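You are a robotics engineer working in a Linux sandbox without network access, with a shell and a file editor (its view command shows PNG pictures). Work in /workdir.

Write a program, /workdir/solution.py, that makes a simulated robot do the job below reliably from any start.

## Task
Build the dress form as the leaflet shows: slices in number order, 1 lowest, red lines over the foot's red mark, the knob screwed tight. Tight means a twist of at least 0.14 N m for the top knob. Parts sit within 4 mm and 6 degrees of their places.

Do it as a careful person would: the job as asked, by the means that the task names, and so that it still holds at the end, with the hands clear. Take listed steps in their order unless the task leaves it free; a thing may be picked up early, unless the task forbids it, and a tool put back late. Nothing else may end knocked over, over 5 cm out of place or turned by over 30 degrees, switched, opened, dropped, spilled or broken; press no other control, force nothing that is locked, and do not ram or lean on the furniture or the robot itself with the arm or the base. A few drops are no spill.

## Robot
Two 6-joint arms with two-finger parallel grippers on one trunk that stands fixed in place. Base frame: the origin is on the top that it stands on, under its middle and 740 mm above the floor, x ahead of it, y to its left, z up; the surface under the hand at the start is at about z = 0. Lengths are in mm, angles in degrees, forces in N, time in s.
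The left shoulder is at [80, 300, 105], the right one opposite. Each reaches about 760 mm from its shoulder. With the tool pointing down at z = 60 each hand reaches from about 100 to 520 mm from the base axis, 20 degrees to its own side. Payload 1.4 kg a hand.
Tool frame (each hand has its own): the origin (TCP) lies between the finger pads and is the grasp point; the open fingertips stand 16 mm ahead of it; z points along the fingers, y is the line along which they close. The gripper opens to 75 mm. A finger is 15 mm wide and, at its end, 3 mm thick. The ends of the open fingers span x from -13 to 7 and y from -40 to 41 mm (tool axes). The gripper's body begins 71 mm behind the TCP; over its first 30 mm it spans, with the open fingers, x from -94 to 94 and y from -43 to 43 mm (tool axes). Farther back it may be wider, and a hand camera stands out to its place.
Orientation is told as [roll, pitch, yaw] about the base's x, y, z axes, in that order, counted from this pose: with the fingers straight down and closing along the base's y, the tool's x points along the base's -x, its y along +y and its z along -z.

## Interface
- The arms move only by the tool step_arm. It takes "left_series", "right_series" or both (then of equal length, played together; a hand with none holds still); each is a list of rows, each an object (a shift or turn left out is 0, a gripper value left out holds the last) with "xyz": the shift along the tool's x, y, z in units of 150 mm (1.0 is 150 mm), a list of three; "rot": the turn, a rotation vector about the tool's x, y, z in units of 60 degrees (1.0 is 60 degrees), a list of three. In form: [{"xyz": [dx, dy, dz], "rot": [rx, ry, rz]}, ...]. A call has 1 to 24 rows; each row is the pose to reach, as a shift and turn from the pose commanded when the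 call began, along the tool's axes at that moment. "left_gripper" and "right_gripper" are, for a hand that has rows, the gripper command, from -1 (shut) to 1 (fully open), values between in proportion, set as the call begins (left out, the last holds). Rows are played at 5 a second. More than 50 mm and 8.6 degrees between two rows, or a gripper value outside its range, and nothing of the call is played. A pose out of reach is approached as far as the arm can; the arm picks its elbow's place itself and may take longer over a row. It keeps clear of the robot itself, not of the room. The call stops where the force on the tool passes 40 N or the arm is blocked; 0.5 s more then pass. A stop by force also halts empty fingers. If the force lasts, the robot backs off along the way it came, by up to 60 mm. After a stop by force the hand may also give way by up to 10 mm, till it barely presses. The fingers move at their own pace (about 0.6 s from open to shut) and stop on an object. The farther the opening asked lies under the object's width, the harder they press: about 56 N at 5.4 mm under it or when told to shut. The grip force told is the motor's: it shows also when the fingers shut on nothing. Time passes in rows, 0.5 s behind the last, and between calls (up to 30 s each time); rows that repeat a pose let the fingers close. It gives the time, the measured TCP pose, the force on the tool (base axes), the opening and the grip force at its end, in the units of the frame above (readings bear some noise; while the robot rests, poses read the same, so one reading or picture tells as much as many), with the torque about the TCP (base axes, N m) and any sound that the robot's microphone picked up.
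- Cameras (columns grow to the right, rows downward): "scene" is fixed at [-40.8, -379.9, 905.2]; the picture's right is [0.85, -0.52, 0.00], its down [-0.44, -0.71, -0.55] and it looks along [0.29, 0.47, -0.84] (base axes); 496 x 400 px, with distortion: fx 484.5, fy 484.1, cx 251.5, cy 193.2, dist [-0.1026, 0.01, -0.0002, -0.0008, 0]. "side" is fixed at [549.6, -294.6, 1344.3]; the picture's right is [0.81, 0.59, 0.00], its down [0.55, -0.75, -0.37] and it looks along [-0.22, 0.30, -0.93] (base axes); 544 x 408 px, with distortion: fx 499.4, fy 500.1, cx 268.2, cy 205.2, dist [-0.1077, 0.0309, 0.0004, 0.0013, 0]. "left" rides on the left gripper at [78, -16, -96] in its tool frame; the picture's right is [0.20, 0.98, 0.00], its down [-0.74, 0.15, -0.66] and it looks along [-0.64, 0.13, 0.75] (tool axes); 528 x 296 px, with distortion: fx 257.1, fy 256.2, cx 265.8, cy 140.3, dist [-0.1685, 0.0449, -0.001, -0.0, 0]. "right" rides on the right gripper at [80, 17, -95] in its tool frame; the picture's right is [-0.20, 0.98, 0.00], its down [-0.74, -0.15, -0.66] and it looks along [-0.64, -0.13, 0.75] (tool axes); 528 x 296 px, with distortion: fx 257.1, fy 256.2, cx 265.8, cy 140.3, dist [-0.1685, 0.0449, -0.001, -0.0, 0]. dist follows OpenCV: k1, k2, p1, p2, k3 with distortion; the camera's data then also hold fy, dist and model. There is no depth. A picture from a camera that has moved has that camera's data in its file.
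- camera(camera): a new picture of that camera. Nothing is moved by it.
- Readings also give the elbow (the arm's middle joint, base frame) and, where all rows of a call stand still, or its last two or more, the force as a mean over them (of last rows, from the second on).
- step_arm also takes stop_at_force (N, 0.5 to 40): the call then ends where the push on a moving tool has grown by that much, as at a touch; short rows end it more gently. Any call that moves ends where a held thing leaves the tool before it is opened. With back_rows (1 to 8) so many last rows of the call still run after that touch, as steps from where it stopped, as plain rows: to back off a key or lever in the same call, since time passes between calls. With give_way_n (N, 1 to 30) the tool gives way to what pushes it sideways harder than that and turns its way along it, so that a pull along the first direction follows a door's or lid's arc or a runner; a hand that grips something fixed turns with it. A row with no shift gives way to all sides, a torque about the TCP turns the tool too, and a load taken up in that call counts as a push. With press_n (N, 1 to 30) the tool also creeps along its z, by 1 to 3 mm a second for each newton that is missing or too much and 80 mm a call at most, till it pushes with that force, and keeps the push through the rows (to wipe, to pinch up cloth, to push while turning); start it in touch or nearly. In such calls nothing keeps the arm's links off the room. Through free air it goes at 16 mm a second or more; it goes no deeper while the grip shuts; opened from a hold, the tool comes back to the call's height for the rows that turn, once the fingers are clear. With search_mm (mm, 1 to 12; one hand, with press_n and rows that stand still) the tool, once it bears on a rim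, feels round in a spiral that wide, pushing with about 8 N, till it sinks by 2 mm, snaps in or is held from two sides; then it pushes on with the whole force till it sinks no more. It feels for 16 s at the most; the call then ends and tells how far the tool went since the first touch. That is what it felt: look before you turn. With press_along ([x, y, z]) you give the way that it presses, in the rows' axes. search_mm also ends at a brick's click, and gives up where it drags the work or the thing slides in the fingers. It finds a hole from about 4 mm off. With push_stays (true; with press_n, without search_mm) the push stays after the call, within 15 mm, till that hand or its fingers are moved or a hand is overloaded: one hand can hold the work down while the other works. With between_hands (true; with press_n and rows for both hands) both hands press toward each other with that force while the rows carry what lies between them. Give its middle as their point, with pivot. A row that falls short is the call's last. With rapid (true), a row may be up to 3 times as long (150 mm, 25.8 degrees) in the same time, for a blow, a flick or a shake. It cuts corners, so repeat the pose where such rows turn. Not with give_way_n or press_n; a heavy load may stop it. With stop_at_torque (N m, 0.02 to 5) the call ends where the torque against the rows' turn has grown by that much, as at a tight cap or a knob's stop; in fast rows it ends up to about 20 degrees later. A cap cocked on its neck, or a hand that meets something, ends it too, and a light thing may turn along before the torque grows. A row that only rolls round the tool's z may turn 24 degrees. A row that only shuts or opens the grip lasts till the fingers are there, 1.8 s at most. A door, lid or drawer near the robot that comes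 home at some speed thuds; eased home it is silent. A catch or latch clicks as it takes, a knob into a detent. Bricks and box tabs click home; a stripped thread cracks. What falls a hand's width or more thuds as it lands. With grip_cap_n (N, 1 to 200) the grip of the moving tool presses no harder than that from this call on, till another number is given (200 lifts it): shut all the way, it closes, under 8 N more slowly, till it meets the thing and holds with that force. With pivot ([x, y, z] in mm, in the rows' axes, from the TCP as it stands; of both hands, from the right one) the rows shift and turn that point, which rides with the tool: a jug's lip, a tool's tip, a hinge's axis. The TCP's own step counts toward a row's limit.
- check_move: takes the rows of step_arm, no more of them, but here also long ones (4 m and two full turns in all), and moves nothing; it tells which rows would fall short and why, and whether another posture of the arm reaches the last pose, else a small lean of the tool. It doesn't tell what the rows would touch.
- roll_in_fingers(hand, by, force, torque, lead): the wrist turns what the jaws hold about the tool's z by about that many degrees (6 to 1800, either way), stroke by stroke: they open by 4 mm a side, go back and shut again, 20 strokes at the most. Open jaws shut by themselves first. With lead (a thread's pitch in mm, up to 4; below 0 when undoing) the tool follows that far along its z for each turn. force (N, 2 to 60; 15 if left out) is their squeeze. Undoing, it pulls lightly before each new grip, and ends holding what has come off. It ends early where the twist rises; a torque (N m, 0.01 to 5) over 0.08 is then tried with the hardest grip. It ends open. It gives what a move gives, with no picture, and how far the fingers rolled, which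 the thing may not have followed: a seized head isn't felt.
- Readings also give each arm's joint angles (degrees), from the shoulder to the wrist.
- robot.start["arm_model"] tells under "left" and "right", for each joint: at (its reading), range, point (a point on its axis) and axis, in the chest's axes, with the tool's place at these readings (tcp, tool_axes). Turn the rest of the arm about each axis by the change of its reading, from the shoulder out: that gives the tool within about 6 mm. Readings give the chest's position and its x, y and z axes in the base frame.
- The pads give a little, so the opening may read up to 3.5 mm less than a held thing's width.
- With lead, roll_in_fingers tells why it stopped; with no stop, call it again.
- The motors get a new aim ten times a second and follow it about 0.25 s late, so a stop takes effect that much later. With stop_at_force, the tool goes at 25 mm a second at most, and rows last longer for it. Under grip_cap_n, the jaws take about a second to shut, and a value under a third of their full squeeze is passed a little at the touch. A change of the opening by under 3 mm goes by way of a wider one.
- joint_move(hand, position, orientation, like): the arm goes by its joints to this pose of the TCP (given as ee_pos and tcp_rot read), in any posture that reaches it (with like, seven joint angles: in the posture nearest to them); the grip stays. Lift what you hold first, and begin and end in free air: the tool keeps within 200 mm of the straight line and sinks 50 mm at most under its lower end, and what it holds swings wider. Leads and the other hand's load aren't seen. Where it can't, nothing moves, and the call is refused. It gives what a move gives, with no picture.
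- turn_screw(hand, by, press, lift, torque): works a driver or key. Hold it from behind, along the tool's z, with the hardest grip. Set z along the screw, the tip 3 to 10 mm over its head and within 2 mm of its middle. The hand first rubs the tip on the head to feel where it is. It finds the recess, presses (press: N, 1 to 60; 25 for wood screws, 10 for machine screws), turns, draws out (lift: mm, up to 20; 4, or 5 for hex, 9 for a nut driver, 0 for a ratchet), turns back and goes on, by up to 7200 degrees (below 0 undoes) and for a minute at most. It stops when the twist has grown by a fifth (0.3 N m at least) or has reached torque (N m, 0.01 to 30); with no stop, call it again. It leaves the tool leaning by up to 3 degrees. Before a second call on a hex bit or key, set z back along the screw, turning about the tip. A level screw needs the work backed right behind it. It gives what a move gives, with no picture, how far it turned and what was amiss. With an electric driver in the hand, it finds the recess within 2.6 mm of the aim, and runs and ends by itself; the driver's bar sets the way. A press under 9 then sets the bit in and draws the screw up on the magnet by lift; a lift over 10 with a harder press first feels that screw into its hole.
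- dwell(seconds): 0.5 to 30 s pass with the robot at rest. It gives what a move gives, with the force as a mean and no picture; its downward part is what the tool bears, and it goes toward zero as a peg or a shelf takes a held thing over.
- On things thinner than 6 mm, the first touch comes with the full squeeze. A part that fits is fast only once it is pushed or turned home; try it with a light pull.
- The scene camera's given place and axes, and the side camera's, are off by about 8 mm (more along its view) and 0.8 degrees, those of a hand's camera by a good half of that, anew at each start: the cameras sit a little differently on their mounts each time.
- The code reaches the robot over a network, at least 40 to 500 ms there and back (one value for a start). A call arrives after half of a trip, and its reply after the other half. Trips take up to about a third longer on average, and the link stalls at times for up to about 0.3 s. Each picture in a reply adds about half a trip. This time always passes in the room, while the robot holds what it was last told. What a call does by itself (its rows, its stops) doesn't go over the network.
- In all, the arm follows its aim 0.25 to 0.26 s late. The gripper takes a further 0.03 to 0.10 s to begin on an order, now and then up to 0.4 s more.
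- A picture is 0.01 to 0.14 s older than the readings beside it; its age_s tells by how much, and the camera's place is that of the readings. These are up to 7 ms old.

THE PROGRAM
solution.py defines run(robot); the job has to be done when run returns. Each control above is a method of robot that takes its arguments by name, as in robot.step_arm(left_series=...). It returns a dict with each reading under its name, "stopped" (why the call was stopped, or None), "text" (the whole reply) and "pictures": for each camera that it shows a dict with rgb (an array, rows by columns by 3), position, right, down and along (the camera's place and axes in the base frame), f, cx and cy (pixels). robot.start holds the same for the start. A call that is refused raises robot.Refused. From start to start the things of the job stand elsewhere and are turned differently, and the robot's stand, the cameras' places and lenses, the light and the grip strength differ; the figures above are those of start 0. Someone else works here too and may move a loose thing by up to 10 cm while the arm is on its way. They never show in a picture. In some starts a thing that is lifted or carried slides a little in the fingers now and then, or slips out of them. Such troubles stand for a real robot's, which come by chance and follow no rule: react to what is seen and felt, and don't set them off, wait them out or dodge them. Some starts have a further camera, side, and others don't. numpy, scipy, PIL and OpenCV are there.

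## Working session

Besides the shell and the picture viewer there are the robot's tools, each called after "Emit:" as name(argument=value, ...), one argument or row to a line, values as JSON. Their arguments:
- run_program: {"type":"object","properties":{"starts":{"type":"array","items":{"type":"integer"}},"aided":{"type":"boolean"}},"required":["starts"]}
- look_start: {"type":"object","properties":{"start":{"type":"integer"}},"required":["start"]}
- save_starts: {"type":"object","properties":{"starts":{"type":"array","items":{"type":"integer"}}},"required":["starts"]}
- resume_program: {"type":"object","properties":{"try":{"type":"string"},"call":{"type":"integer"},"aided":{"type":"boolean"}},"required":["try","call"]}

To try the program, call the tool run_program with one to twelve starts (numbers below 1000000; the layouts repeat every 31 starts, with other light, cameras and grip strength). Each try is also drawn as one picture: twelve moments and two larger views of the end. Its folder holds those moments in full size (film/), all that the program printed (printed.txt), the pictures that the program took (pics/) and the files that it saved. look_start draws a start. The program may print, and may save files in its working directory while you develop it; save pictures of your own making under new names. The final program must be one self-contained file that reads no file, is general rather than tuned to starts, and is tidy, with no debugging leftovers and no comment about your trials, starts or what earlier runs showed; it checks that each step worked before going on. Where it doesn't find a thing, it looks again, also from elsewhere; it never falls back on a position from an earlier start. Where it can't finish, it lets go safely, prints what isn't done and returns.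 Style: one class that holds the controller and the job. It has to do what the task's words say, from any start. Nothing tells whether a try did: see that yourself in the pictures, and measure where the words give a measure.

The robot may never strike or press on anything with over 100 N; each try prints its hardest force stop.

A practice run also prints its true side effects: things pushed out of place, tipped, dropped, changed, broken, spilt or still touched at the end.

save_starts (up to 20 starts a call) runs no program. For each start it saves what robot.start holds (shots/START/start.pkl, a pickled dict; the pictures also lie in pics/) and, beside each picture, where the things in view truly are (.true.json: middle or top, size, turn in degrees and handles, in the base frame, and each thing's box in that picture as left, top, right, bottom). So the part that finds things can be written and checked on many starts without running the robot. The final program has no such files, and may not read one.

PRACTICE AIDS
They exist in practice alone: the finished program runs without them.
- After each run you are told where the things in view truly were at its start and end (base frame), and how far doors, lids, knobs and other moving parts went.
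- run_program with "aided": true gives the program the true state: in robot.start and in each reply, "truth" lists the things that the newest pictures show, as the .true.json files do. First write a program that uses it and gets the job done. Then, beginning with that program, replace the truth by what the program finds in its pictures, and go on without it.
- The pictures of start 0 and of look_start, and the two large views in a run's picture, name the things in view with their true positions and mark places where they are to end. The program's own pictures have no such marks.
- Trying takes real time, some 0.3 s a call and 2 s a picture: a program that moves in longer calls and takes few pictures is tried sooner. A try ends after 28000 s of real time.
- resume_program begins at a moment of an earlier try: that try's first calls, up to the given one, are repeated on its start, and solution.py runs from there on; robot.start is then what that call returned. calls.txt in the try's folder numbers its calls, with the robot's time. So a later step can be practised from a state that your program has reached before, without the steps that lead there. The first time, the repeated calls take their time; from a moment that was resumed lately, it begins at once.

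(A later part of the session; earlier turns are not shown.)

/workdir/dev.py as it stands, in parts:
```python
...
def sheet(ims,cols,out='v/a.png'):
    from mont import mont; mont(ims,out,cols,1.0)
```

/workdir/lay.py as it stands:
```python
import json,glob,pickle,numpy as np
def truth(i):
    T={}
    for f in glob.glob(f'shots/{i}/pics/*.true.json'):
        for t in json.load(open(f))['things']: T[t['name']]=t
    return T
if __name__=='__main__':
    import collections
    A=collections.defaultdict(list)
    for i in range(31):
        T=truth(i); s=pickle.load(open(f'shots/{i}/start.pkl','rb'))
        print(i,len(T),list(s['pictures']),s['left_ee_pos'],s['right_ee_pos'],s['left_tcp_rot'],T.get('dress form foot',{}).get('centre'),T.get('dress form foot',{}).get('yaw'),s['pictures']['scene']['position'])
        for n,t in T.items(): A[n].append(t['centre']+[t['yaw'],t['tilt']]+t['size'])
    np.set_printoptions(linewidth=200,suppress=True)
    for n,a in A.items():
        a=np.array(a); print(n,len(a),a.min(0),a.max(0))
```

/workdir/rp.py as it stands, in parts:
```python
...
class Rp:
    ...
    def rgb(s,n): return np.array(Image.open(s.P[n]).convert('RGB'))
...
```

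```bash
cd /workdir; grep -n "def " src/g_job.py; grep -n "held_gap" src/*.py
```

```text
4:    def survey(self, scatter=0):
16:    def explore(self):
38:    def views_of(self, target, distance, tilts, count):
50:    def looks_for(self, name):
58:    def search(self, name, rescues=0):
78:    def locate(self, name):
82:    def observe_form(self, view):
92:    def check_foot(self):
101:    def load_pose(self, hand):
106:    def carry_pose(self, hand, point, axes):
111:    def load_place(self, hand):
116:    def load_balls(self, hand):
124:    def feel_load(self, hand):
132:    def measure_load(self, view, spins=()):
157:    def confirm(self, view, name):
166:    def take_hold(self, hand, name, turn, tilt, shift=0):
168:        def goal(back):
192:    def pick(self, hand, name, turn, tilt):
197:    def lift(self, hand, name, point, axes, opening, turn=0, spins=()):
206:    def drag(self, hand, name, spot, axes):
208:        def hook(height):
226:    def pull(self, name, hand, turn, tilt, shift):
239:    def rescue(self, name, lie):
257:    def let_go(self, hand):
263:    def back_off(self, hand):
270:    def put_down(self, hand, place):
272:        def goal(height):
286:    def lay_aside(self, hand, places, worths):
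295:    def tip_out(self, hand):
303:    def free_hands(self):
310:    def set_foot(self):
323:    def move_foot(self, hand, turn, tilt, way):
346:    def fetch(self, name):
370:    def rod_pose(self, height, offset=(0, 0, 0)):
376:    def aim_at_rod(self):
400:    def release_height(self):
403:    def lower(self, height, offset):
408:    def hover(self, height, offset):
412:    def wiggle(self, height, radius, rounds):
420:    def lift_off(self):
429:    def thread(self):
443:    def stack(self, name):
463:    def seated(self, name):
476:    def held_gap(self):
485:    def start_knob(self):
504:    def knob_gap(self):
519:    def turn_knob(self, twists, force):
534:    def fit_knob(self):
551:    def persist(self, step, *arguments):
562:    def build(self):
579:def run(robot):
src/g_job.py:476:    def held_gap(self):
src/g_job.py:495:                gap = self.held_gap()
```

```bash
cd /workdir; sed -n 95,165p src/g_job.py; echo ......; sed -n 365,580p src/g_job.py
```

```text
        if not any([self.observe_form(view) - {"rod"} for view in views]):
            self.known.discard("foot")
            self.locate("foot")

    # ---------------------------------------------------------------- holding parts

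    def load_pose(self, hand):
        """The held part's pose in the tool's frame."""
        place, turn = self.camera_mount(hand)
        return place + turn @ self.held[hand].point, turn @ self.held[hand].axes

    def carry_pose(self, hand, point, axes):
        """The tool's pose at which the held part has this pose."""
        offset, turn = self.load_pose(hand)
        return point - apply(axes @ turn.T, offset), axes @ turn.T

    def load_place(self, hand):
        """Where the held part's base is."""
        point, axes = self.pose(hand)
        return point + axes @ self.load_pose(hand)[0]

    def load_balls(self, hand):
        if not self.held[hand]:
            return None
        shape, (offset, turn) = self.shapes[self.held[hand].name], self.load_pose(hand)
        rim = rot(2, np.arange(90, 450, 30))[..., 0] * (shape.spans[::6, 1:] - 6)
        centres = np.vstack([rim, [0, 0, 0]]) + shape.height / 2 * UP
        return np.c_[offset + centres @ turn.T, np.full(len(centres), max(shape.height / 2 + 2, 8))]

    def feel_load(self, hand):
        """Notices by the fingers' opening that the held part has slipped out."""
        held = self.held[hand]
        if held and self.opening(hand) < 0.5 * held.width:
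            self.lose(held.name, self.load_place(hand))
            self.held[hand] = None
            raise Trouble(f"the {held.name} slipped out of the fingers")

    def measure_load(self, view, spins=()):
        """Finds in a view how the part sits in the fingers; it may have slid, spun, or swung about the closing line.

        The fit starts from where the part came to rest, so that an error in it can't add up from look to look.
        """
        held, turn = self.held[view.hand], self.camera_mount(view.hand)[1]
        frame, pivot = np.kron(np.eye(2), turn), self.relative(view, "tool")[0]
        trials = [(held.rest, 0, 0, 1), (held, 0, 0, 1), *((held, 0, spin, 3) for spin in spins),
                  *((held, swing, 0, 3) for swing in (0, -12, 12, -25, 25))]
        best, clarity, moved = None, 0, False
        for start, swing, spin, doubt in trials:
            tip = from_rotvec(swing * turn[1])
            spread = frame.T @ np.diag(np.square(doubt * np.array([1.5, 1.5, 1.5, 1.5, 2, 2]))) @ frame
            found = self.fit(view, self.shapes[held.name], pivot + tip @ (start.point - pivot),
                             tip @ start.axes @ rot(2, spin), spread, view.finger_depth)
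            if found and found.score * found.agreement > 1.1 * clarity:
                best, clarity, moved = found, found.score * found.agreement, start is held
            if start is held and clarity > 0.85 * held.clarity:
                break
        if clarity < 0.15:
            raise Trouble(f"the {held.name} can't be made out in the fingers")
        held.point, held.axes, held.clarity, held.rest = best.point, best.axes, clarity, best if moved else held.rest
        view.hand_depth = self.draw(view, view.finger_depth.copy(), self.shapes[held.name], held.point, held.axes)
        return best

    def confirm(self, view, name):
        """Checks in a close view that a part still lies where it is believed to be, and refines that place."""
        self.unsettle(name, [1, 1, 1.5])
        found = self.observe(view, name)
        there = [seen for seen in self.spot_slices(view) if length(seen.place[:2] - self.place(name)[0][:2]) < 15]
        if not (found and found.good) or any(seen.name != name and seen.likeness > 0.62 for seen in there):
            self.known.discard(name)
            raise Trouble(f"the {name} is not where it was")

......
                raise Trouble(f"no hand can get at the {name}")
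            self.pick(hand, name, turn, tilt)
            self.lay_aside(hand, places, worths)
        raise Trouble(f"no grip takes the {name} to the rod")

    def rod_pose(self, height, offset=(0, 0, 0)):
        """The tool's pose with its part's base at a height on the rod, offset along and across the hand and in yaw."""
        held, (point, axes) = self.held[self.builder], self.place("foot")
        shift = axes @ rot(2, held.yaw + held.turn) @ [offset[0], offset[1], height]
        return self.carry_pose(self.builder, point + shift, axes @ rot(2, held.yaw + offset[2]))

    def aim_at_rod(self):
        """Brings the held part over the rod, looking at both until they line up."""
        hand, held = self.builder, self.held[self.builder]
        rooms = {}
        for held.yaw in [0] if held.name in SLICES else range(0, 360, 10):
            points, axes = map(np.array, zip(self.rod_pose(ROD_TOP + 15), self.rod_pose(self.release_height())))
            aside = abs(wrap(bearing(axes[0, :, 2]) - self.radial(hand, points[0])))
            rooms[held.yaw] = min(self.margin(hand, points, axes, held.opening, ["foot"]), 6) - aside / 30
        held.yaw = max(rooms, key=rooms.get)
        if rooms[held.yaw] < -6:
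            raise Trouble(f"the {held.name} sits too badly in the fingers")
        self.travel(hand, self.joints_for(hand, *self.rod_pose(ROD_TOP + 15)))
        for _ in range(3):
            view = self.look(hand)
            self.measure_load(view)
            seen = self.observe_form(view)
            if seen and length(self.rod_pose(ROD_TOP + 15)[0] - self.pose(hand)[0]) < 3:
                return
            self.slide(hand, *self.rod_pose(ROD_TOP + 15))
        if not seen:
            self.free_hands()
            self.set_foot()
            raise Trouble("the rod is not where it was")

    def release_height(self):
        return max(self.seat() + 1.5, ROD_TOP - 85)

    def lower(self, height, offset):
        """Lowers the held part along the rod. Tells whether it got there; the soft arm gives way if it is held up."""
        self.slide(self.builder, *self.rod_pose(height, offset), stride=6)
        return self.load_place(self.builder)[2] < height + 5

    def hover(self, height, offset):
        self.slide(self.builder, *self.rod_pose(height, offset))
        self.settle(self.builder, *self.rod_pose(height, offset))

    def wiggle(self, height, radius, rounds):
        """Keeps bearing on the held part and leads it round a narrowing spiral, with a little twist."""
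        shares = np.linspace(1, 0, 10 * rounds)
        offsets = shares[:, None] * rot(2, 360 * rounds * shares)[:, [0, 1, 1], 0] * [radius, radius, 6]
        poses = [self.rod_pose(height, offset) for offset in [(0, 0, 0), *offsets]]
        self.trace(self.builder, *map(np.array, zip(*poses)), 4)
        self.unsettle("foot", 1)

    def lift_off(self):
        """Lifts the held part clear of the rod's end and looks at both again."""
        hand = self.builder
        self.slide(hand, self.pose(hand)[0] + (ROD_TOP + 15 - self.load_place(hand)[2]) * UP, lag=0)
        self.unsettle("foot", 1.5)
        view = self.look(hand)
        self.measure_load(view)
        self.observe_form(view)

    def thread(self):
        """Puts the held part on the rod, trying a little to each side if it meets the rod's end."""
        hand, release = self.builder, self.release_height()
        over_stud, on_shaft = max(ROD_TOP - 12, release), max(ROD_TOP - 27, release - 1.5)
        for offset in ROD_TRIES:
            self.hover(ROD_TOP + 4, offset)
            if self.lower(over_stud, offset):
                if not self.lower(on_shaft, offset):
                    self.wiggle(on_shaft, 5, 2)
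                if self.load_place(hand)[2] < on_shaft + 5:
                    return self.lower(release, offset)
            self.lift_off()
        raise Trouble(f"the {self.held[hand].name} does not go on the rod")

    def stack(self, name):
        """Fetches a part, threads it and checks that it has slid to its seat. One lost over the rod may be there."""
        if name not in self.known and length(self.place(name)[0] - self.place("foot")[0]) < 30 and self.seated(name):
            return
        self.fetch(name)
        self.aim_at_rod()
        try:
            self.thread()
        except Trouble:
            if self.held[self.builder] and self.load_place(self.builder)[2] > ROD_TOP - 5:
                raise
        self.unsettle("foot", 0.7)
        self.lose(name, self.place("foot")[0])
        self.let_go(self.builder)
        if not self.seated(name):
            if self.search(name):
                raise Trouble(f"the {name} is not on the rod")
            self.stacked.append(name)
            print(f"The {name} was let go on the rod, but its seat could not be made out.")

    def seated(self, name):
        """Counts a part as stacked if a view, from where the hand is or from elsewhere, shows it on its seat."""
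        self.stacked.append(name)
        seat, seen = self.place("foot")[0] + self.seat() * UP, False
        try:
            seen = self.seat(name) > 130 and name in self.observe_form(self.look(self.builder))
            seen = seen or any(name in self.observe_form(view) for count in (1, 3)
                               for view in self.views_of(seat, 280, range(0, 61, 10), count))
        finally:
            if not seen:
                self.stacked.pop()
        return seen

    def held_gap(self):
        """Looks how far the held part's base is above the collar."""
        view = self.look(self.builder)
        point = self.measure_load(view).point
        self.observe_form(view)
        collar, axes, _ = self.relative(view, "collar")
        found = self.observe(view, "collar")
        return (point - (found.point if found and found.good else collar)) @ axes[:, 2] - self.shapes["collar"].height

    def start_knob(self):
        """Fetches the knob and feels for the stud's tip, which lets it sink a little once it is in the hole."""
        hand, wanted = self.builder, KNOB_STARTED
        self.fetch("knob")
        self.aim_at_rod()
        for offset in ROD_TRIES:
            self.hover(ROD_TOP + 3, offset)
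            self.lower(ROD_TOP - 6, offset)
            for radius in (3, 5):
                self.wiggle(ROD_TOP, radius, radius - 1)
                gap = self.held_gap()
                if gap < wanted:
                    self.slide(hand, self.pose(hand)[0], lag=1.5)
                    self.stacked.append("knob")
                    return self.let_go(hand)
                wanted = np.clip(gap - 2, wanted, KNOB_STARTED + 0.7)
            self.lift_off()
        raise Trouble("the knob does not go on the stud")

    def knob_gap(self):
        """Looks how far the knob is above the collar. If it isn't on the rod, it counts as loose again."""
        view = self.look(self.builder)
        self.observe_form(view)
        point, axes, _ = self.relative(view, "knob")
        frame = np.kron(np.eye(2), axes)
        spread = frame @ np.diag(np.square([1.2, 1.2, 2.5, 1.5, 1.5, 0.1])) @ frame.T
        found = self.fit(view, self.shapes["knob"], point + 3 * axes[:, 2], axes, spread, view.hand_depth)
        if found is None or found.score * found.agreement < 0.2:
            self.stacked.remove("knob")
            self.known.discard("knob")
            self.back_off(self.builder)
            raise Trouble("the knob is not on the stud")
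        return (found.point - point) @ axes[:, 2]

    def turn_knob(self, twists, force):
        """One clockwise stroke, which ends early if the knob is tight. Gives the angle turned and whether it is."""
        hand, (points, axes) = self.builder, self.knob_arc()
        self.slide(hand, points[0], axes[0])
        self.grip(hand, 0, force)
        turned, tight = 0, False
        for q in self.joints_for(hand, points, axes)[2::2]:
            if tight or self.opening(hand) < 22 or not self.play(hand, self.rows_between(hand, self.aim[hand], q, 30)):
                break
            turned += 2 * KNOB_STEP
            twists.append(self.reading[hand + "_ft_torque"][2])
            tight = np.mean(twists[-2:]) - np.clip(np.median(twists), 0, 0.1) > KNOB_TWIST
        self.grip(hand, self.open_for("knob"))
        return turned, tight

    def fit_knob(self):
        """Screws the knob down until it takes a firm twist; the form's own weight is all that holds against it."""
        if "knob" not in self.stacked:
            self.start_knob()
        hand, (points, axes) = self.builder, self.knob_arc()
        point, axes = points[len(points) // 2], axes[len(points) // 2]
        self.travel(hand, self.joints_for(hand, point - APPROACH * axes[:, 2], axes), self.open_for("knob"))
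        gap, total, twists = self.knob_gap(), 0, [0]
        self.slide(hand, point, axes)
        while total < 9 * 360:
            turned, tight = self.turn_knob(twists, 25 if gap > 5.5 and total < 540 else FULL_GRIP)
            gap, total = self.knob_gap(), total + (1000 if tight else max(turned, 30))
            if tight and gap < 4:
                return self.back_off(hand)
        self.back_off(hand)
        raise Trouble("the knob does not get tight")

    def persist(self, step, *arguments):
        """Repeats a step that went wrong, a few times at most."""
        for tries_left in range(8, -1, -1):
            try:
                self.free_hands()
                return step(*arguments)
            except (Trouble, self.robot.Refused) as trouble:
                if not tries_left:
                    raise
                print(f"{trouble}; trying again")

    def build(self):
        try:
            self.explore()
            self.persist(self.set_foot)
            for name in PARTS[:-1]:
                self.persist(self.stack, name)
            self.persist(self.fit_knob)
            print("The dress form is built and its knob is tight.")
        except (Trouble, self.robot.Refused) as trouble:
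            undone = [name for name in PARTS if name not in self.stacked] + ["tightening the knob"]
            print(f"Stopped: {trouble}. Not done: {', '.join(undone)}.")
        for hand in SIDE:
            with contextlib.suppress(Trouble, self.robot.Refused):
                self.free_hands()
                self.use(hand)


def run(robot):
    DressFormBuilder(robot).build()
```

```bash
cd /workdir; grep -n "KNOB\|ROD_T" src/a_head.py; grep -h "heldgap" runs/*/detail.txt | head -80; cat rp.py; ls runs | tail -30
```

```text
89:ROD_TOP = 250.0
128:ROD_TILTS = np.array([32., 35, 38, 41])  # less won't reach the rod's top, more shows the held part edge-on
129:ROD_TRIES = [(0, 0, 0), (0, 0, 0), (-2, 0, 0), (2, 0, 0), (0, 2, 0), (0, -2, 0), (-4, 0, 0), (4, 0, 0)]
137:KNOB_STARTED = 8.5  # gap to the collar under which the stud is in the knob's hole
138:KNOB_STEP = 7.0
139:KNOB_TWIST = 0.2  # N m beyond the idle reading, well over the 0.14 that count as tight
537    heldgap 10.1 z 250.3 [-2. -1. 28.]
539    heldgap 7.1 z 247.5 [ 1.  0. 25.]
577    heldgap 4.8 z 245.5 [ 0.  1. 25.]
641    heldgap 7.4 z 247.7 [ 1.  0. 25.]
589    heldgap 9.9 z 250.4 [-1.  0. 28.]
591    heldgap 7.0 z 247.7 [ 1.  0. 25.]
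541    heldgap 10.1 z 251.3 [-1.  1. 28.]
543    heldgap 7.0 z 248.2 [ 0.  0. 25.]
563    heldgap 7.1 z 248.3 [ 1.  0. 25.]
567    heldgap 8.6 z 249.2 [ 0. -2. 28.]
570    heldgap -2.8 z 237.8 [ 1.  0. 25.]
674    heldgap 7.1 z 248.4 [ 0.  0. 25.]
685    heldgap 7.0 z 247.6 [ 1. -1. 25.]
599    heldgap 7.9 z 247.4 [ 0.  0. 25.]
509    heldgap 7.3 z 247.8 [ 0.  1. 25.]
586    heldgap 7.2 z 247.7 [ 1.  0. 25.]
508    heldgap 7.2 z 247.8 [ 1.  1. 25.]
563    heldgap 7.4 z 248.4 [ 1.  0. 25.]
570    heldgap 7.2 z 248.4 [ 0.  0. 25.]
543    heldgap 4.8 z 245.7 [ 1.  0. 25.]
563    heldgap 7.2 z 247.0 [ 0.  1. 25.]
516    heldgap 7.2 z 248.3 [ 0.  0. 25.]
558    heldgap 7.8 z 247.8 [ 0. -1. 25.]
643    heldgap 7.1 z 247.4 [ 0.  0. 25.]
602    heldgap 5.0 z 246.3 [ 0.  1. 25.]
596    heldgap 7.7 z 248.3 [ 0.  0. 25.]
521    heldgap 10.6 z 251.0 [ 3. -5. 28.]
524    heldgap 10.7 z 251.3 [ 4. -6. 28.]
532    heldgap 10.8 z 251.4 [ 2. -5. 28.]
535    heldgap 10.6 z 251.3 [ 2. -5. 28.]
545    heldgap 10.7 z 251.5 [ 2. -5. 28.]
548    heldgap 10.6 z 251.3 [ 4. -5. 28.]
558    heldgap 10.7 z 251.3 [ 4. -5. 28.]
561    heldgap 10.6 z 251.0 [ 4. -5. 28.]
571    heldgap 10.7 z 251.2 [ 4. -5. 28.]
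574    heldgap 10.6 z 251.4 [ 5. -6. 28.]
584    heldgap 10.4 z 251.1 [ 1. -6. 28.]
587    heldgap 10.7 z 251.2 [ 1. -6. 28.]
593    heldgap 7.0 z 247.8 [ 0.  0. 25.]
610    heldgap 7.0 z 247.4 [ 0. -1. 25.]
547    heldgap 7.2 z 247.6 [ 0.  1. 25.]
494    heldgap 7.3 z 248.2 [ 0.  0. 25.]
683    heldgap 5.9 z 246.0 [ 1.  0. 25.]
626    heldgap 7.0 z 247.2 [ 0. -1. 25.]
627    heldgap 7.5 z 247.6 [ 0.  0. 25.]
560    heldgap 4.7 z 245.7 [ 0.  0. 25.]
645    heldgap 6.9 z 247.0 [ 0. -1. 25.]
523    heldgap 7.2 z 247.4 [ 1.  0. 25.]
579    heldgap 10.0 z 250.5 [-3. -1. 28.]
582    heldgap 10.2 z 250.3 [-3. -1. 28.]
589    heldgap 6.8 z 247.3 [ 0.  0. 25.]
493    heldgap 4.8 z 246.2 [ 1.  0. 25.]
"rebuilds the filter of a plain run from its saved pictures"
from dev import *
from PIL import Image
import json
class Rp:
    def __init__(s,run):
        s.run='runs/'+run; i=int(run.split('start')[1]); s.B=B=builder(i)
        s.F=sorted([f for f in glob.glob(s.run+'/pics/*.png') if not os.path.basename(f).startswith('000')],key=lambda f:int(os.path.basename(f).split('_')[0]))
        s.N=[int(l.split()[0]) for l in open(s.run+'/calls.txt') if 'camera' in l]; assert len(s.N)==len(s.F),(len(s.N),len(s.F))
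        s.P=dict(zip(s.N,s.F))
    def rgb(s,n): return np.array(Image.open(s.P[n]).convert('RGB'))
    def at(s,h,q):
        B=s.B; p,a=B.chain(h,q)[:2]; B.reading[h+'_ee_pos']=list(p); B.reading[h+'_tcp_rot']=list(Rotation.from_matrix(a@FINGERS_DOWN).as_euler('xyz',degrees=True)); B.reading[h+'_joint angles']=list(np.insert(q,2,0)); B.aim[h]=q.copy()
    def view(s,n,opening=0):
        f=s.P[n]; h='left' if 'left' in f else 'right'; B=s.B
        B.robot.pic=dict(json.load(open(f[:-3]+'json')),rgb=s.rgb(n)); B.reading[h+'_grip_width']=opening
        q0=B.joints(h); q=B.look(h).q; B.way[h]=np.clip((q-q0)/.12,-1,1); s.at(h,q); return B.look(h)
    def explore(s):
        B=s.B; B.rise=lambda *a:0; B.survey=lambda:[s.view(n) for n in s.N[:24]]; B.explore(); del B.rise,B.survey; s.at('right',PARKED.copy())
    def save(s): pickle.dump({k:v for k,v in s.B.__dict__.items() if k not in('robot','shapes','patterns')},open('v/rp_%s.pkl'%os.path.basename(s.run),'wb'))
    def load(s): s.B.__dict__.update(pickle.load(open('v/rp_%s.pkl'%os.path.basename(s.run),'rb'))); return s.B
    def show(s,ns,cols=3,sc=1.0,gam=.7):
        sheet([cv2.putText(cv2.resize((255*(s.rgb(n)[...,::-1]/255.)**gam).astype(np.uint8),None,fx=sc,fy=sc),str(n),(4,16),0,.6,(0,255,255),2) for n in ns],cols)
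if __name__=='__main__':
    R=Rp(sys.argv[1]); R.explore(); R.save(); B=R.B
    for h in SIDE: print(h,B.errors(h)[:18])
    print(B.known,B.fit_hands())
def parts(B,hand,q,opening,load=None,skip=()):
    c,r=B.balls(hand,B.true_chain(hand,q),opening,load); posts=B.posts(skip)
    tp=np.hypot(np.maximum(post_gaps(c,posts),0),np.maximum(c[...,None,2]-posts[:,3],0))-r[:,None]; tp[-9:,:len(BASE_POSTS)]=np.inf
    room=ndimage.map_coordinates(B.room,np.moveaxis((c-ROOM_CORNER)/ROOM_CELL,-1,0),order=1,mode='nearest')-r
    ts=(length(c[:-9,None]-c[None,-5:])-r[-5:]).min(-1)-r[:-9]-5
    w=B.chain(hand,q)[2][3]-[60,300*SIDE[hand],0]; out=apply(rot(2,SIDE[hand]*q[0]),w)[0]-40
    i,j=np.unravel_index(tp.argmin(),tp.shape)
    return 'table %.0f post %.0f(b%d,%s) room %.0f(b%d) self %.0f(b%d) out %.0f slack %.0f'%((c[:,2]-r).min(),tp.min(),i,posts[j].round(),room.min(),room.argmin(),ts.min(),ts.argmin(),out,8*B.slack(hand,q))
035_start79
035_start81
036_start100
036_start101
036_start102
036_start103
036_start104
036_start105
036_start106
037_start104
037_start105
039_start104
039_start105
040_start107
040_start108
040_start109
040_start110
040_start111
040_start112
040_start113
042_start107
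043_start107
044_start107
045_start114
045_start115
045_start116
045_start117
045_start118
045_start119
045_start120
```

```bash
cd /workdir; cat src/d_see.py
```

```text
    # ---------------------------------------------------------------- the filter

    def start_filter(self):
        """The state holds both arms' errors, then x, y and yaw of each thing."""
        count = len(ARM_ERRORS)
        self.slots = {hand: np.arange(count) + count * k for k, hand in enumerate(SIDE)}
        self.slots.update({name: np.arange(3) + 2 * count + 3 * k for k, name in enumerate(THINGS)})
        self.state = np.zeros(2 * count + 3 * len(THINGS))
        self.spread = np.eye(len(self.state))
        self.mount, self.posture = {}, {}
        for hand in SIDE:
            point, axes = self.read_pose(hand)
            place, turn = self.given_pose(self.reading["pictures"][hand])
            self.mount[hand] = (place - point) @ axes, axes.T @ turn
            self.posture[hand] = self.joints(hand)
            # The readings are about right near the rest pose, so the base's shift offsets the joints' there.
            q = self.nominal_joints(hand, np.array([400, 300 * SIDE[hand], 120]), FINGERS_DOWN)
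            mix = np.diag(ARM_ERRORS)
            mix[12:15, :6] = (self.chain(hand, q)[0] - self.chain(hand, q + np.diag(ARM_ERRORS[:6]))[0]).T
            self.spread[np.ix_(self.slots[hand], self.slots[hand])] = mix @ mix.T

    def errors(self, hand):
        return self.state[self.slots[hand]]

    def place(self, name):
        """Where a thing's base is, and its axes."""
        x, y, yaw = self.state[self.slots[name]]
        return np.array([x, y, 0]), rot(2, yaw)

    def put(self, name, place, doubt):
        """Gives a thing a new x, y and yaw, good to so many mm and degrees."""
        slots = self.slots[name]
        self.state[slots] = place
        self.spread[slots] = self.spread[:, slots] = 0
        self.spread[slots, slots] = np.square(doubt)
        self.known.add(name)

    def lose(self, name, near):
        """Notes that a thing has to be looked for, first round this point."""
        self.state[self.slots[name][:2]] = near[:2]
        self.known.discard(name)

    def unsettle(self, name, doubt):
        """Allows for a thing having shifted and turned by about so many mm and degrees."""
        self.spread[self.slots[name], self.slots[name]] += np.square(doubt)

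    def fade(self, hand, q):
        """Forgets the errors that held only near the arm's last posture."""
        slots = self.slots[hand][-6:]
        kept = np.exp(-length(q - self.posture[hand]) / 40)
        self.posture[hand] = q
        self.state[slots] *= kept
        self.spread[slots] *= kept
        self.spread[:, slots] *= kept
        self.spread[slots, slots] += (1 - kept ** 2) * ARM_ERRORS[-6:] ** 2

    def camera_mount(self, hand, errors=None):
        errors = self.errors(hand) if errors is None else errors
        place, turn = self.mount[hand]
        return place + errors[..., 6:9], from_rotvec(errors[..., 9:12]) @ turn

    def camera_pose(self, view, errors=None):
        point, axes = self.true_chain(view.hand, view.q, errors, view.way)[:2]
        place, turn = self.camera_mount(view.hand, errors)
        return point + apply(axes, place), axes @ turn

    def relative(self, view, name):
        """Pose of a thing or of the tool in the camera's frame, and how it changes with the state."""
        on_foot = name in ["tool", "rod"] + self.stacked
        slots = np.r_[self.slots[view.hand], self.slots["foot" if on_foot else name]]
        states = self.state[slots] + 1e-3 * np.eye(len(slots) + 1, len(slots), -1)
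        if name == "tool":
            camera, turn = self.camera_mount(view.hand, states[:, :-3])
            points, axes = apply(inverse(turn), -camera), inverse(turn)
        else:
            height = ROD_TOP if name == "rod" else self.seat(name) if on_foot else 0
            camera, turn = self.camera_pose(view, states[:, :-3])
            points = apply(inverse(turn), states[:, -3:] * [1, 1, 0] + height * UP - camera)
            axes = inverse(turn) @ rot(2, states[:, -1])
        jacobian = np.zeros((6, len(self.state)))
        jacobian[:, slots] = 1e3 * np.c_[points[1:] - points[0], to_rotvec(axes[1:] @ axes[0].T)].T
        return points[0], axes[0], jacobian

    def learn(self, jacobian, found, floor):
        """Kalman update with a fit's information; floor is the spread that no count of edges can beat."""
        shared = self.spread @ jacobian.T
        gain = shared @ np.linalg.inv(np.eye(6) + found.information @ (jacobian @ shared + floor))
        self.state += gain @ found.pull
        self.spread -= gain @ found.information @ shared.T
        self.spread = (self.spread + self.spread.T) / 2

    # ---------------------------------------------------------------- pictures

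    @staticmethod
    def given_pose(picture):
        turn = Rotation.from_matrix(np.array([picture["right"], picture["down"], picture["along"]]).T)
        return np.array(picture["position"], float), turn.as_matrix()

    @staticmethod
    def project(view, points):
        """Pixels of points in the camera's frame; those far out of sight land far outside the picture."""
        lens = view.picture
        k1, k2, p1, p2, k3 = lens["dist"]
        x, y = np.moveaxis(np.clip(points[..., :2] / np.maximum(points[..., 2:], 1), -2, 2), -1, 0)
        r = x * x + y * y
        bend = 1 + np.minimum(r, 2.2) * (k1 + np.minimum(r, 2.2) * (k2 + r * k3))
        return np.stack([lens["f"] * (x * bend + 2 * p1 * x * y + p2 * (r + 2 * x * x)) + lens["cx"],
                         lens["fy"] * (y * bend + p1 * (r + 2 * y * y) + 2 * p2 * x * y) + lens["cy"]], -1)

    @staticmethod
    def sample(image, pixels, outside=0):
        grid = pixels.reshape(-1, pixels.shape[-2], 2).astype(np.float32)
        values = cv2.remap(image, grid, None, cv2.INTER_LINEAR, borderValue=(outside,) * 4)
        return values.reshape(pixels.shape[:-1] + image.shape[2:])

    def look(self, hand):
        """A new picture of a hand's camera, with its edge directions and the depth of the hand in it."""
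        picture = self.robot.camera(camera=hand)["pictures"][hand]
        place, turn = self.given_pose(picture)
        axes = turn @ self.mount[hand][1].T
        view = SimpleNamespace(hand=hand, picture=picture, way=self.way[hand].copy(), opening=self.opening(hand),
                               q=self.nominal_joints(hand, place - axes @ self.mount[hand][0], axes),
                               light=picture["rgb"].astype(np.float32) / 255)
        tone = cv2.GaussianBlur(np.log(view.light + 0.08), (0, 0), 0.7)
        dy, dx = np.gradient(tone, axis=(0, 1))
        power = (dx * dx + dy * dy).mean(-1) + 0.018 ** 2
        view.directions = np.dstack([(dx * dx - dy * dy).mean(-1) / power, 2 * (dx * dy).mean(-1) / power,
                                     dx.mean(-1) / np.sqrt(power), dy.mean(-1) / np.sqrt(power)])
        view.hand_depth = np.full(power.shape, 1e4, np.float32)
        view.hand_depth[-62:, 85:450] = 1
        point, axes, _ = self.relative(view, "tool")
        self.draw(view, view.hand_depth, self.fingers(view.opening), point, axes)
        view.finger_depth, held = view.hand_depth.copy(), self.held[hand]
        if held:
            self.draw(view, view.hand_depth, self.shapes[held.name], held.point, held.axes)
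        return view

    def fingers(self, opening):
        """Both fingers as one shape."""
        pair = [(self.shapes["finger", side], np.array([0, side * opening / 2, 0])) for side in (1, -1)]
        ends = np.array([1, 1, 0, 0])[:, None]
        return SimpleNamespace(faces=np.concatenate([shape.faces + shift for shape, shift in pair]),
                               normals=np.concatenate([shape.normals for shape, _ in pair]),
                               edges=np.concatenate([shape.edges + ends * shift for shape, shift in pair]),
                               kinds=np.concatenate([shape.kinds for shape, _ in pair]))

    def draw(self, view, depth, shape, point, axes):
        """Enters a shape, posed in the camera's frame, in a depth map."""
        faces = point + shape.faces @ axes.T
        faces = faces[((shape.normals @ axes.T * faces[:, 0]).sum(-1) < 0) & (faces[..., 2].min(1) > 15)]
        far = faces[..., 2].max(1)
        corners = np.round(8 * self.project(view, faces)).astype(np.int32)
        layer = np.full_like(depth, 1e4)
        for face in np.argsort(-far):
            cv2.fillConvexPoly(layer, corners[face], float(far[face]), cv2.LINE_8, 3)
        return np.minimum(depth, layer, out=depth)

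    def visible_edges(self, view, shape, point, axes, cover):
        """The edges in sight: pixel, direction across, weight, whether dark on that side, motion with the pose."""
        edges = shape.edges @ axes.T
        facing = (edges[:, 2:] * (point + edges[:, :1])).sum(-1) < 0
        shown = (facing[:, 0] != facing[:, 1]) | (facing[:, 0] & (shape.kinds > 0))
        ends, marked = point + edges[shown, :2], shape.kinds[shown] == 2
        middle = ends.mean(1)
        pixels = self.project(view, middle)
        run = np.diff(self.project(view, ends), axis=1)[:, 0]
        own = cv2.dilate(self.draw(view, np.full_like(cover, 1e4), shape, point, axes), np.ones((3, 3)))
        cover = cv2.erode(cover, np.ones((5, 5)), borderValue=0)
        column, row = np.clip(np.round(pixels), 0, np.array(cover.shape[::-1]) - 1).astype(int).T
        covered = (cover[row, column] < middle[:, 2] - 1) | (middle[:, 2] < 30)
        seen = ~covered & (own[row, column] > middle[:, 2] - 1)
        steps = np.concatenate([np.broadcast_to(np.eye(3), (len(middle), 3, 3)),
                                np.radians(np.cross(np.eye(3), (middle - point)[:, None]))], 1)
        motion = (self.project(view, middle[:, None] + 0.01 * steps) - pixels[:, None]) / 0.01
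        weight = np.minimum(length(run) / 3, 1.5)
        share = weight @ seen / (weight @ (seen | covered) + 1)
        return SimpleNamespace(pixels=pixels[seen], across=unit(run[seen, ::-1] * [1, -1]), weight=weight[seen],
                               marked=marked[seen], motion=motion[seen], share=share)

    def agreement(self, view, edges, changes):
        """How well the picture's edges follow these after each change of pose, from about 0 to 1."""
        x, y = edges.across.T
        wanted = np.where(edges.marked, [0 * x, 0 * x, -x, -y], [x * x - y * y, 2 * x * y, 0 * x, 0 * x]) * edges.weight
        found = self.sample(view.directions, edges.pixels + np.tensordot(changes, edges.motion, (1, 1)))
        return found.reshape(len(changes), -1) @ wanted.T.ravel().astype(np.float32) / edges.weight.sum()

    def edge_offsets(self, view, edges, reach):
        """For each edge, how far across it the picture has one, and how clear that is."""
        steps = np.arange(-8, 8.1, 0.5)
        lines = edges.pixels[:, None] + steps[:, None] * edges.across[:, None]
        along = (edges.across[:, ::-1] * [1, -1])[:, None]
        light = sum(self.sample(view.light, lines + k * along) for k in (-1, 0, 1)) / 3
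        slope = ndimage.gaussian_filter1d(light, 1.2, axis=1, order=1) * 2
        size = length(slope)
        contrast = size / (length(light) + 0.15)
        peak = (size >= np.roll(size, 1, 1)) & (size > np.roll(size, -1, 1)) & (np.abs(steps) < 7)
        peak &= ~edges.marked[:, None] | (slope.sum(-1) < 0)
        clear = peak * contrast ** 2 / (contrast ** 2 + 0.025 ** 2)
        best = np.clip(np.argmax(clear * np.exp(-(steps / reach) ** 2 / 2), 1), 1, len(steps) - 2)
        rows = np.arange(len(best))
        before, top, after = (size[rows, best + k] for k in (-1, 0, 1))
        fine = np.clip((after - before) / (2 * (2 * top - before - after) + 1e-9), -0.5, 0.5)
        return steps[best] + fine / 2, clear[rows, best]

    def fit(self, view, shape, point, axes, spread, cover):
        """Moves a shape onto the picture's edges, from a pose with this spread. None if too little is in sight.

        The result has the pose, a score, and the picture's information and pull on a change of the given pose.
        """
        def edges_at(change):
            return self.visible_edges(view, shape, point + change[:3], from_rotvec(change[3:]) @ axes, cover)

        edges = edges_at(np.zeros(6))
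        if edges.weight.sum() < 8:
            return None
        spread = spread + 1e-4 * np.eye(6)
        root, stiffness = np.linalg.cholesky(spread), np.linalg.inv(spread)
        tries = np.zeros((1, 6))
        for scale in (1.3, 0.4, 0.15):
            tries = np.vstack([tries, (tries[:, None] + scale * self.random.normal(size=(1, 500 // len(tries), 6)))
                              .reshape(-1, 6)])
            tries = tries[np.argsort(0.004 * (tries ** 2).sum(-1) - self.agreement(view, edges, tries @ root.T))[:8]]
        change = root @ tries[0]
        for reach in (2.0, 1.3, 1.0):
            edges = edges_at(change)
            if edges.weight.sum() < 8:
                return None
            lever = apply(edges.motion, edges.across)
            offsets, clear = self.edge_offsets(view, edges, reach)
            offsets += lever @ change
            for _ in range(4):
                match = clear / (1 + ((offsets - lever @ change) / (0.6 * reach)) ** 2)
                weight = edges.weight * match / 0.6 ** 2
                information, pull = lever.T * weight @ lever, lever.T @ (weight * offsets)
                change = np.linalg.solve(information + stiffness, pull)
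        return SimpleNamespace(point=point + change[:3], axes=from_rotvec(change[3:]) @ axes,
                               information=information, pull=pull, share=edges.share,
                               score=np.average(match, weights=edges.weight),
                               agreement=self.agreement(view, edges, np.zeros((1, 6)))[0])
```

```bash
cd /workdir; cat > t60.py <<'E'
from rp import *
R=Rp('045_start117')
ns=[552,554,560,668,674]
print([n for n in R.N if 545<n<700])
ims=[]
for n in [n for n in R.N if 553<n<575]+[668,674]:
    im=R.rgb(n)[0:220,130:400]
    ims.append(cv2.putText(cv2.resize((255*(im[...,::-1]/255.)**.7).astype(np.uint8),None,fx=2,fy=2,interpolation=cv2.INTER_CUBIC),str(n),(4,16),0,.6,(0,255,255),2))
sheet(ims,3)
E
python3 t60.py; grep -n "def sheet" -A8 dev.py; sed -n 552,572p runs/045_start117/calls.txt | cut -c1-220
```

```text
[550, 552, 554, 560, 565, 568, 570, 572, 576, 578, 580, 582, 584, 586, 589, 591, 593, 595, 597, 599, 603, 605, 607, 609, 611, 613, 616, 618, 620, 622, 624, 626, 630, 632, 634, 636, 638, 640, 648, 650, 655, 658, 660, 666, 668, 674, 679, 689, 698]
40:def sheet(ims,cols,out='v/a.png'):
41-    from mont import mont; mont(ims,out,cols,1.0)
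552 982.9 s camera
553 984.2 s step_arm
554 984.4 s camera
555 985.7 s step_arm
556 986.8 s step_arm
557 987.9 s step_arm
558 989.2 s step_arm
559 993.9 s step_arm
560 994.1 s camera
561 995.5 s step_arm
562 997.2 s step_arm
563 998.9 s step_arm
564 999.9 s step_arm
565 1000.1 s camera
566 1001.7 s step_arm
567 1006.3 s step_arm
568 1006.5 s camera
569 1010.8 s step_arm
570 1011.0 s camera
571 1012.2 s step_arm
572 1012.4 s camera
```

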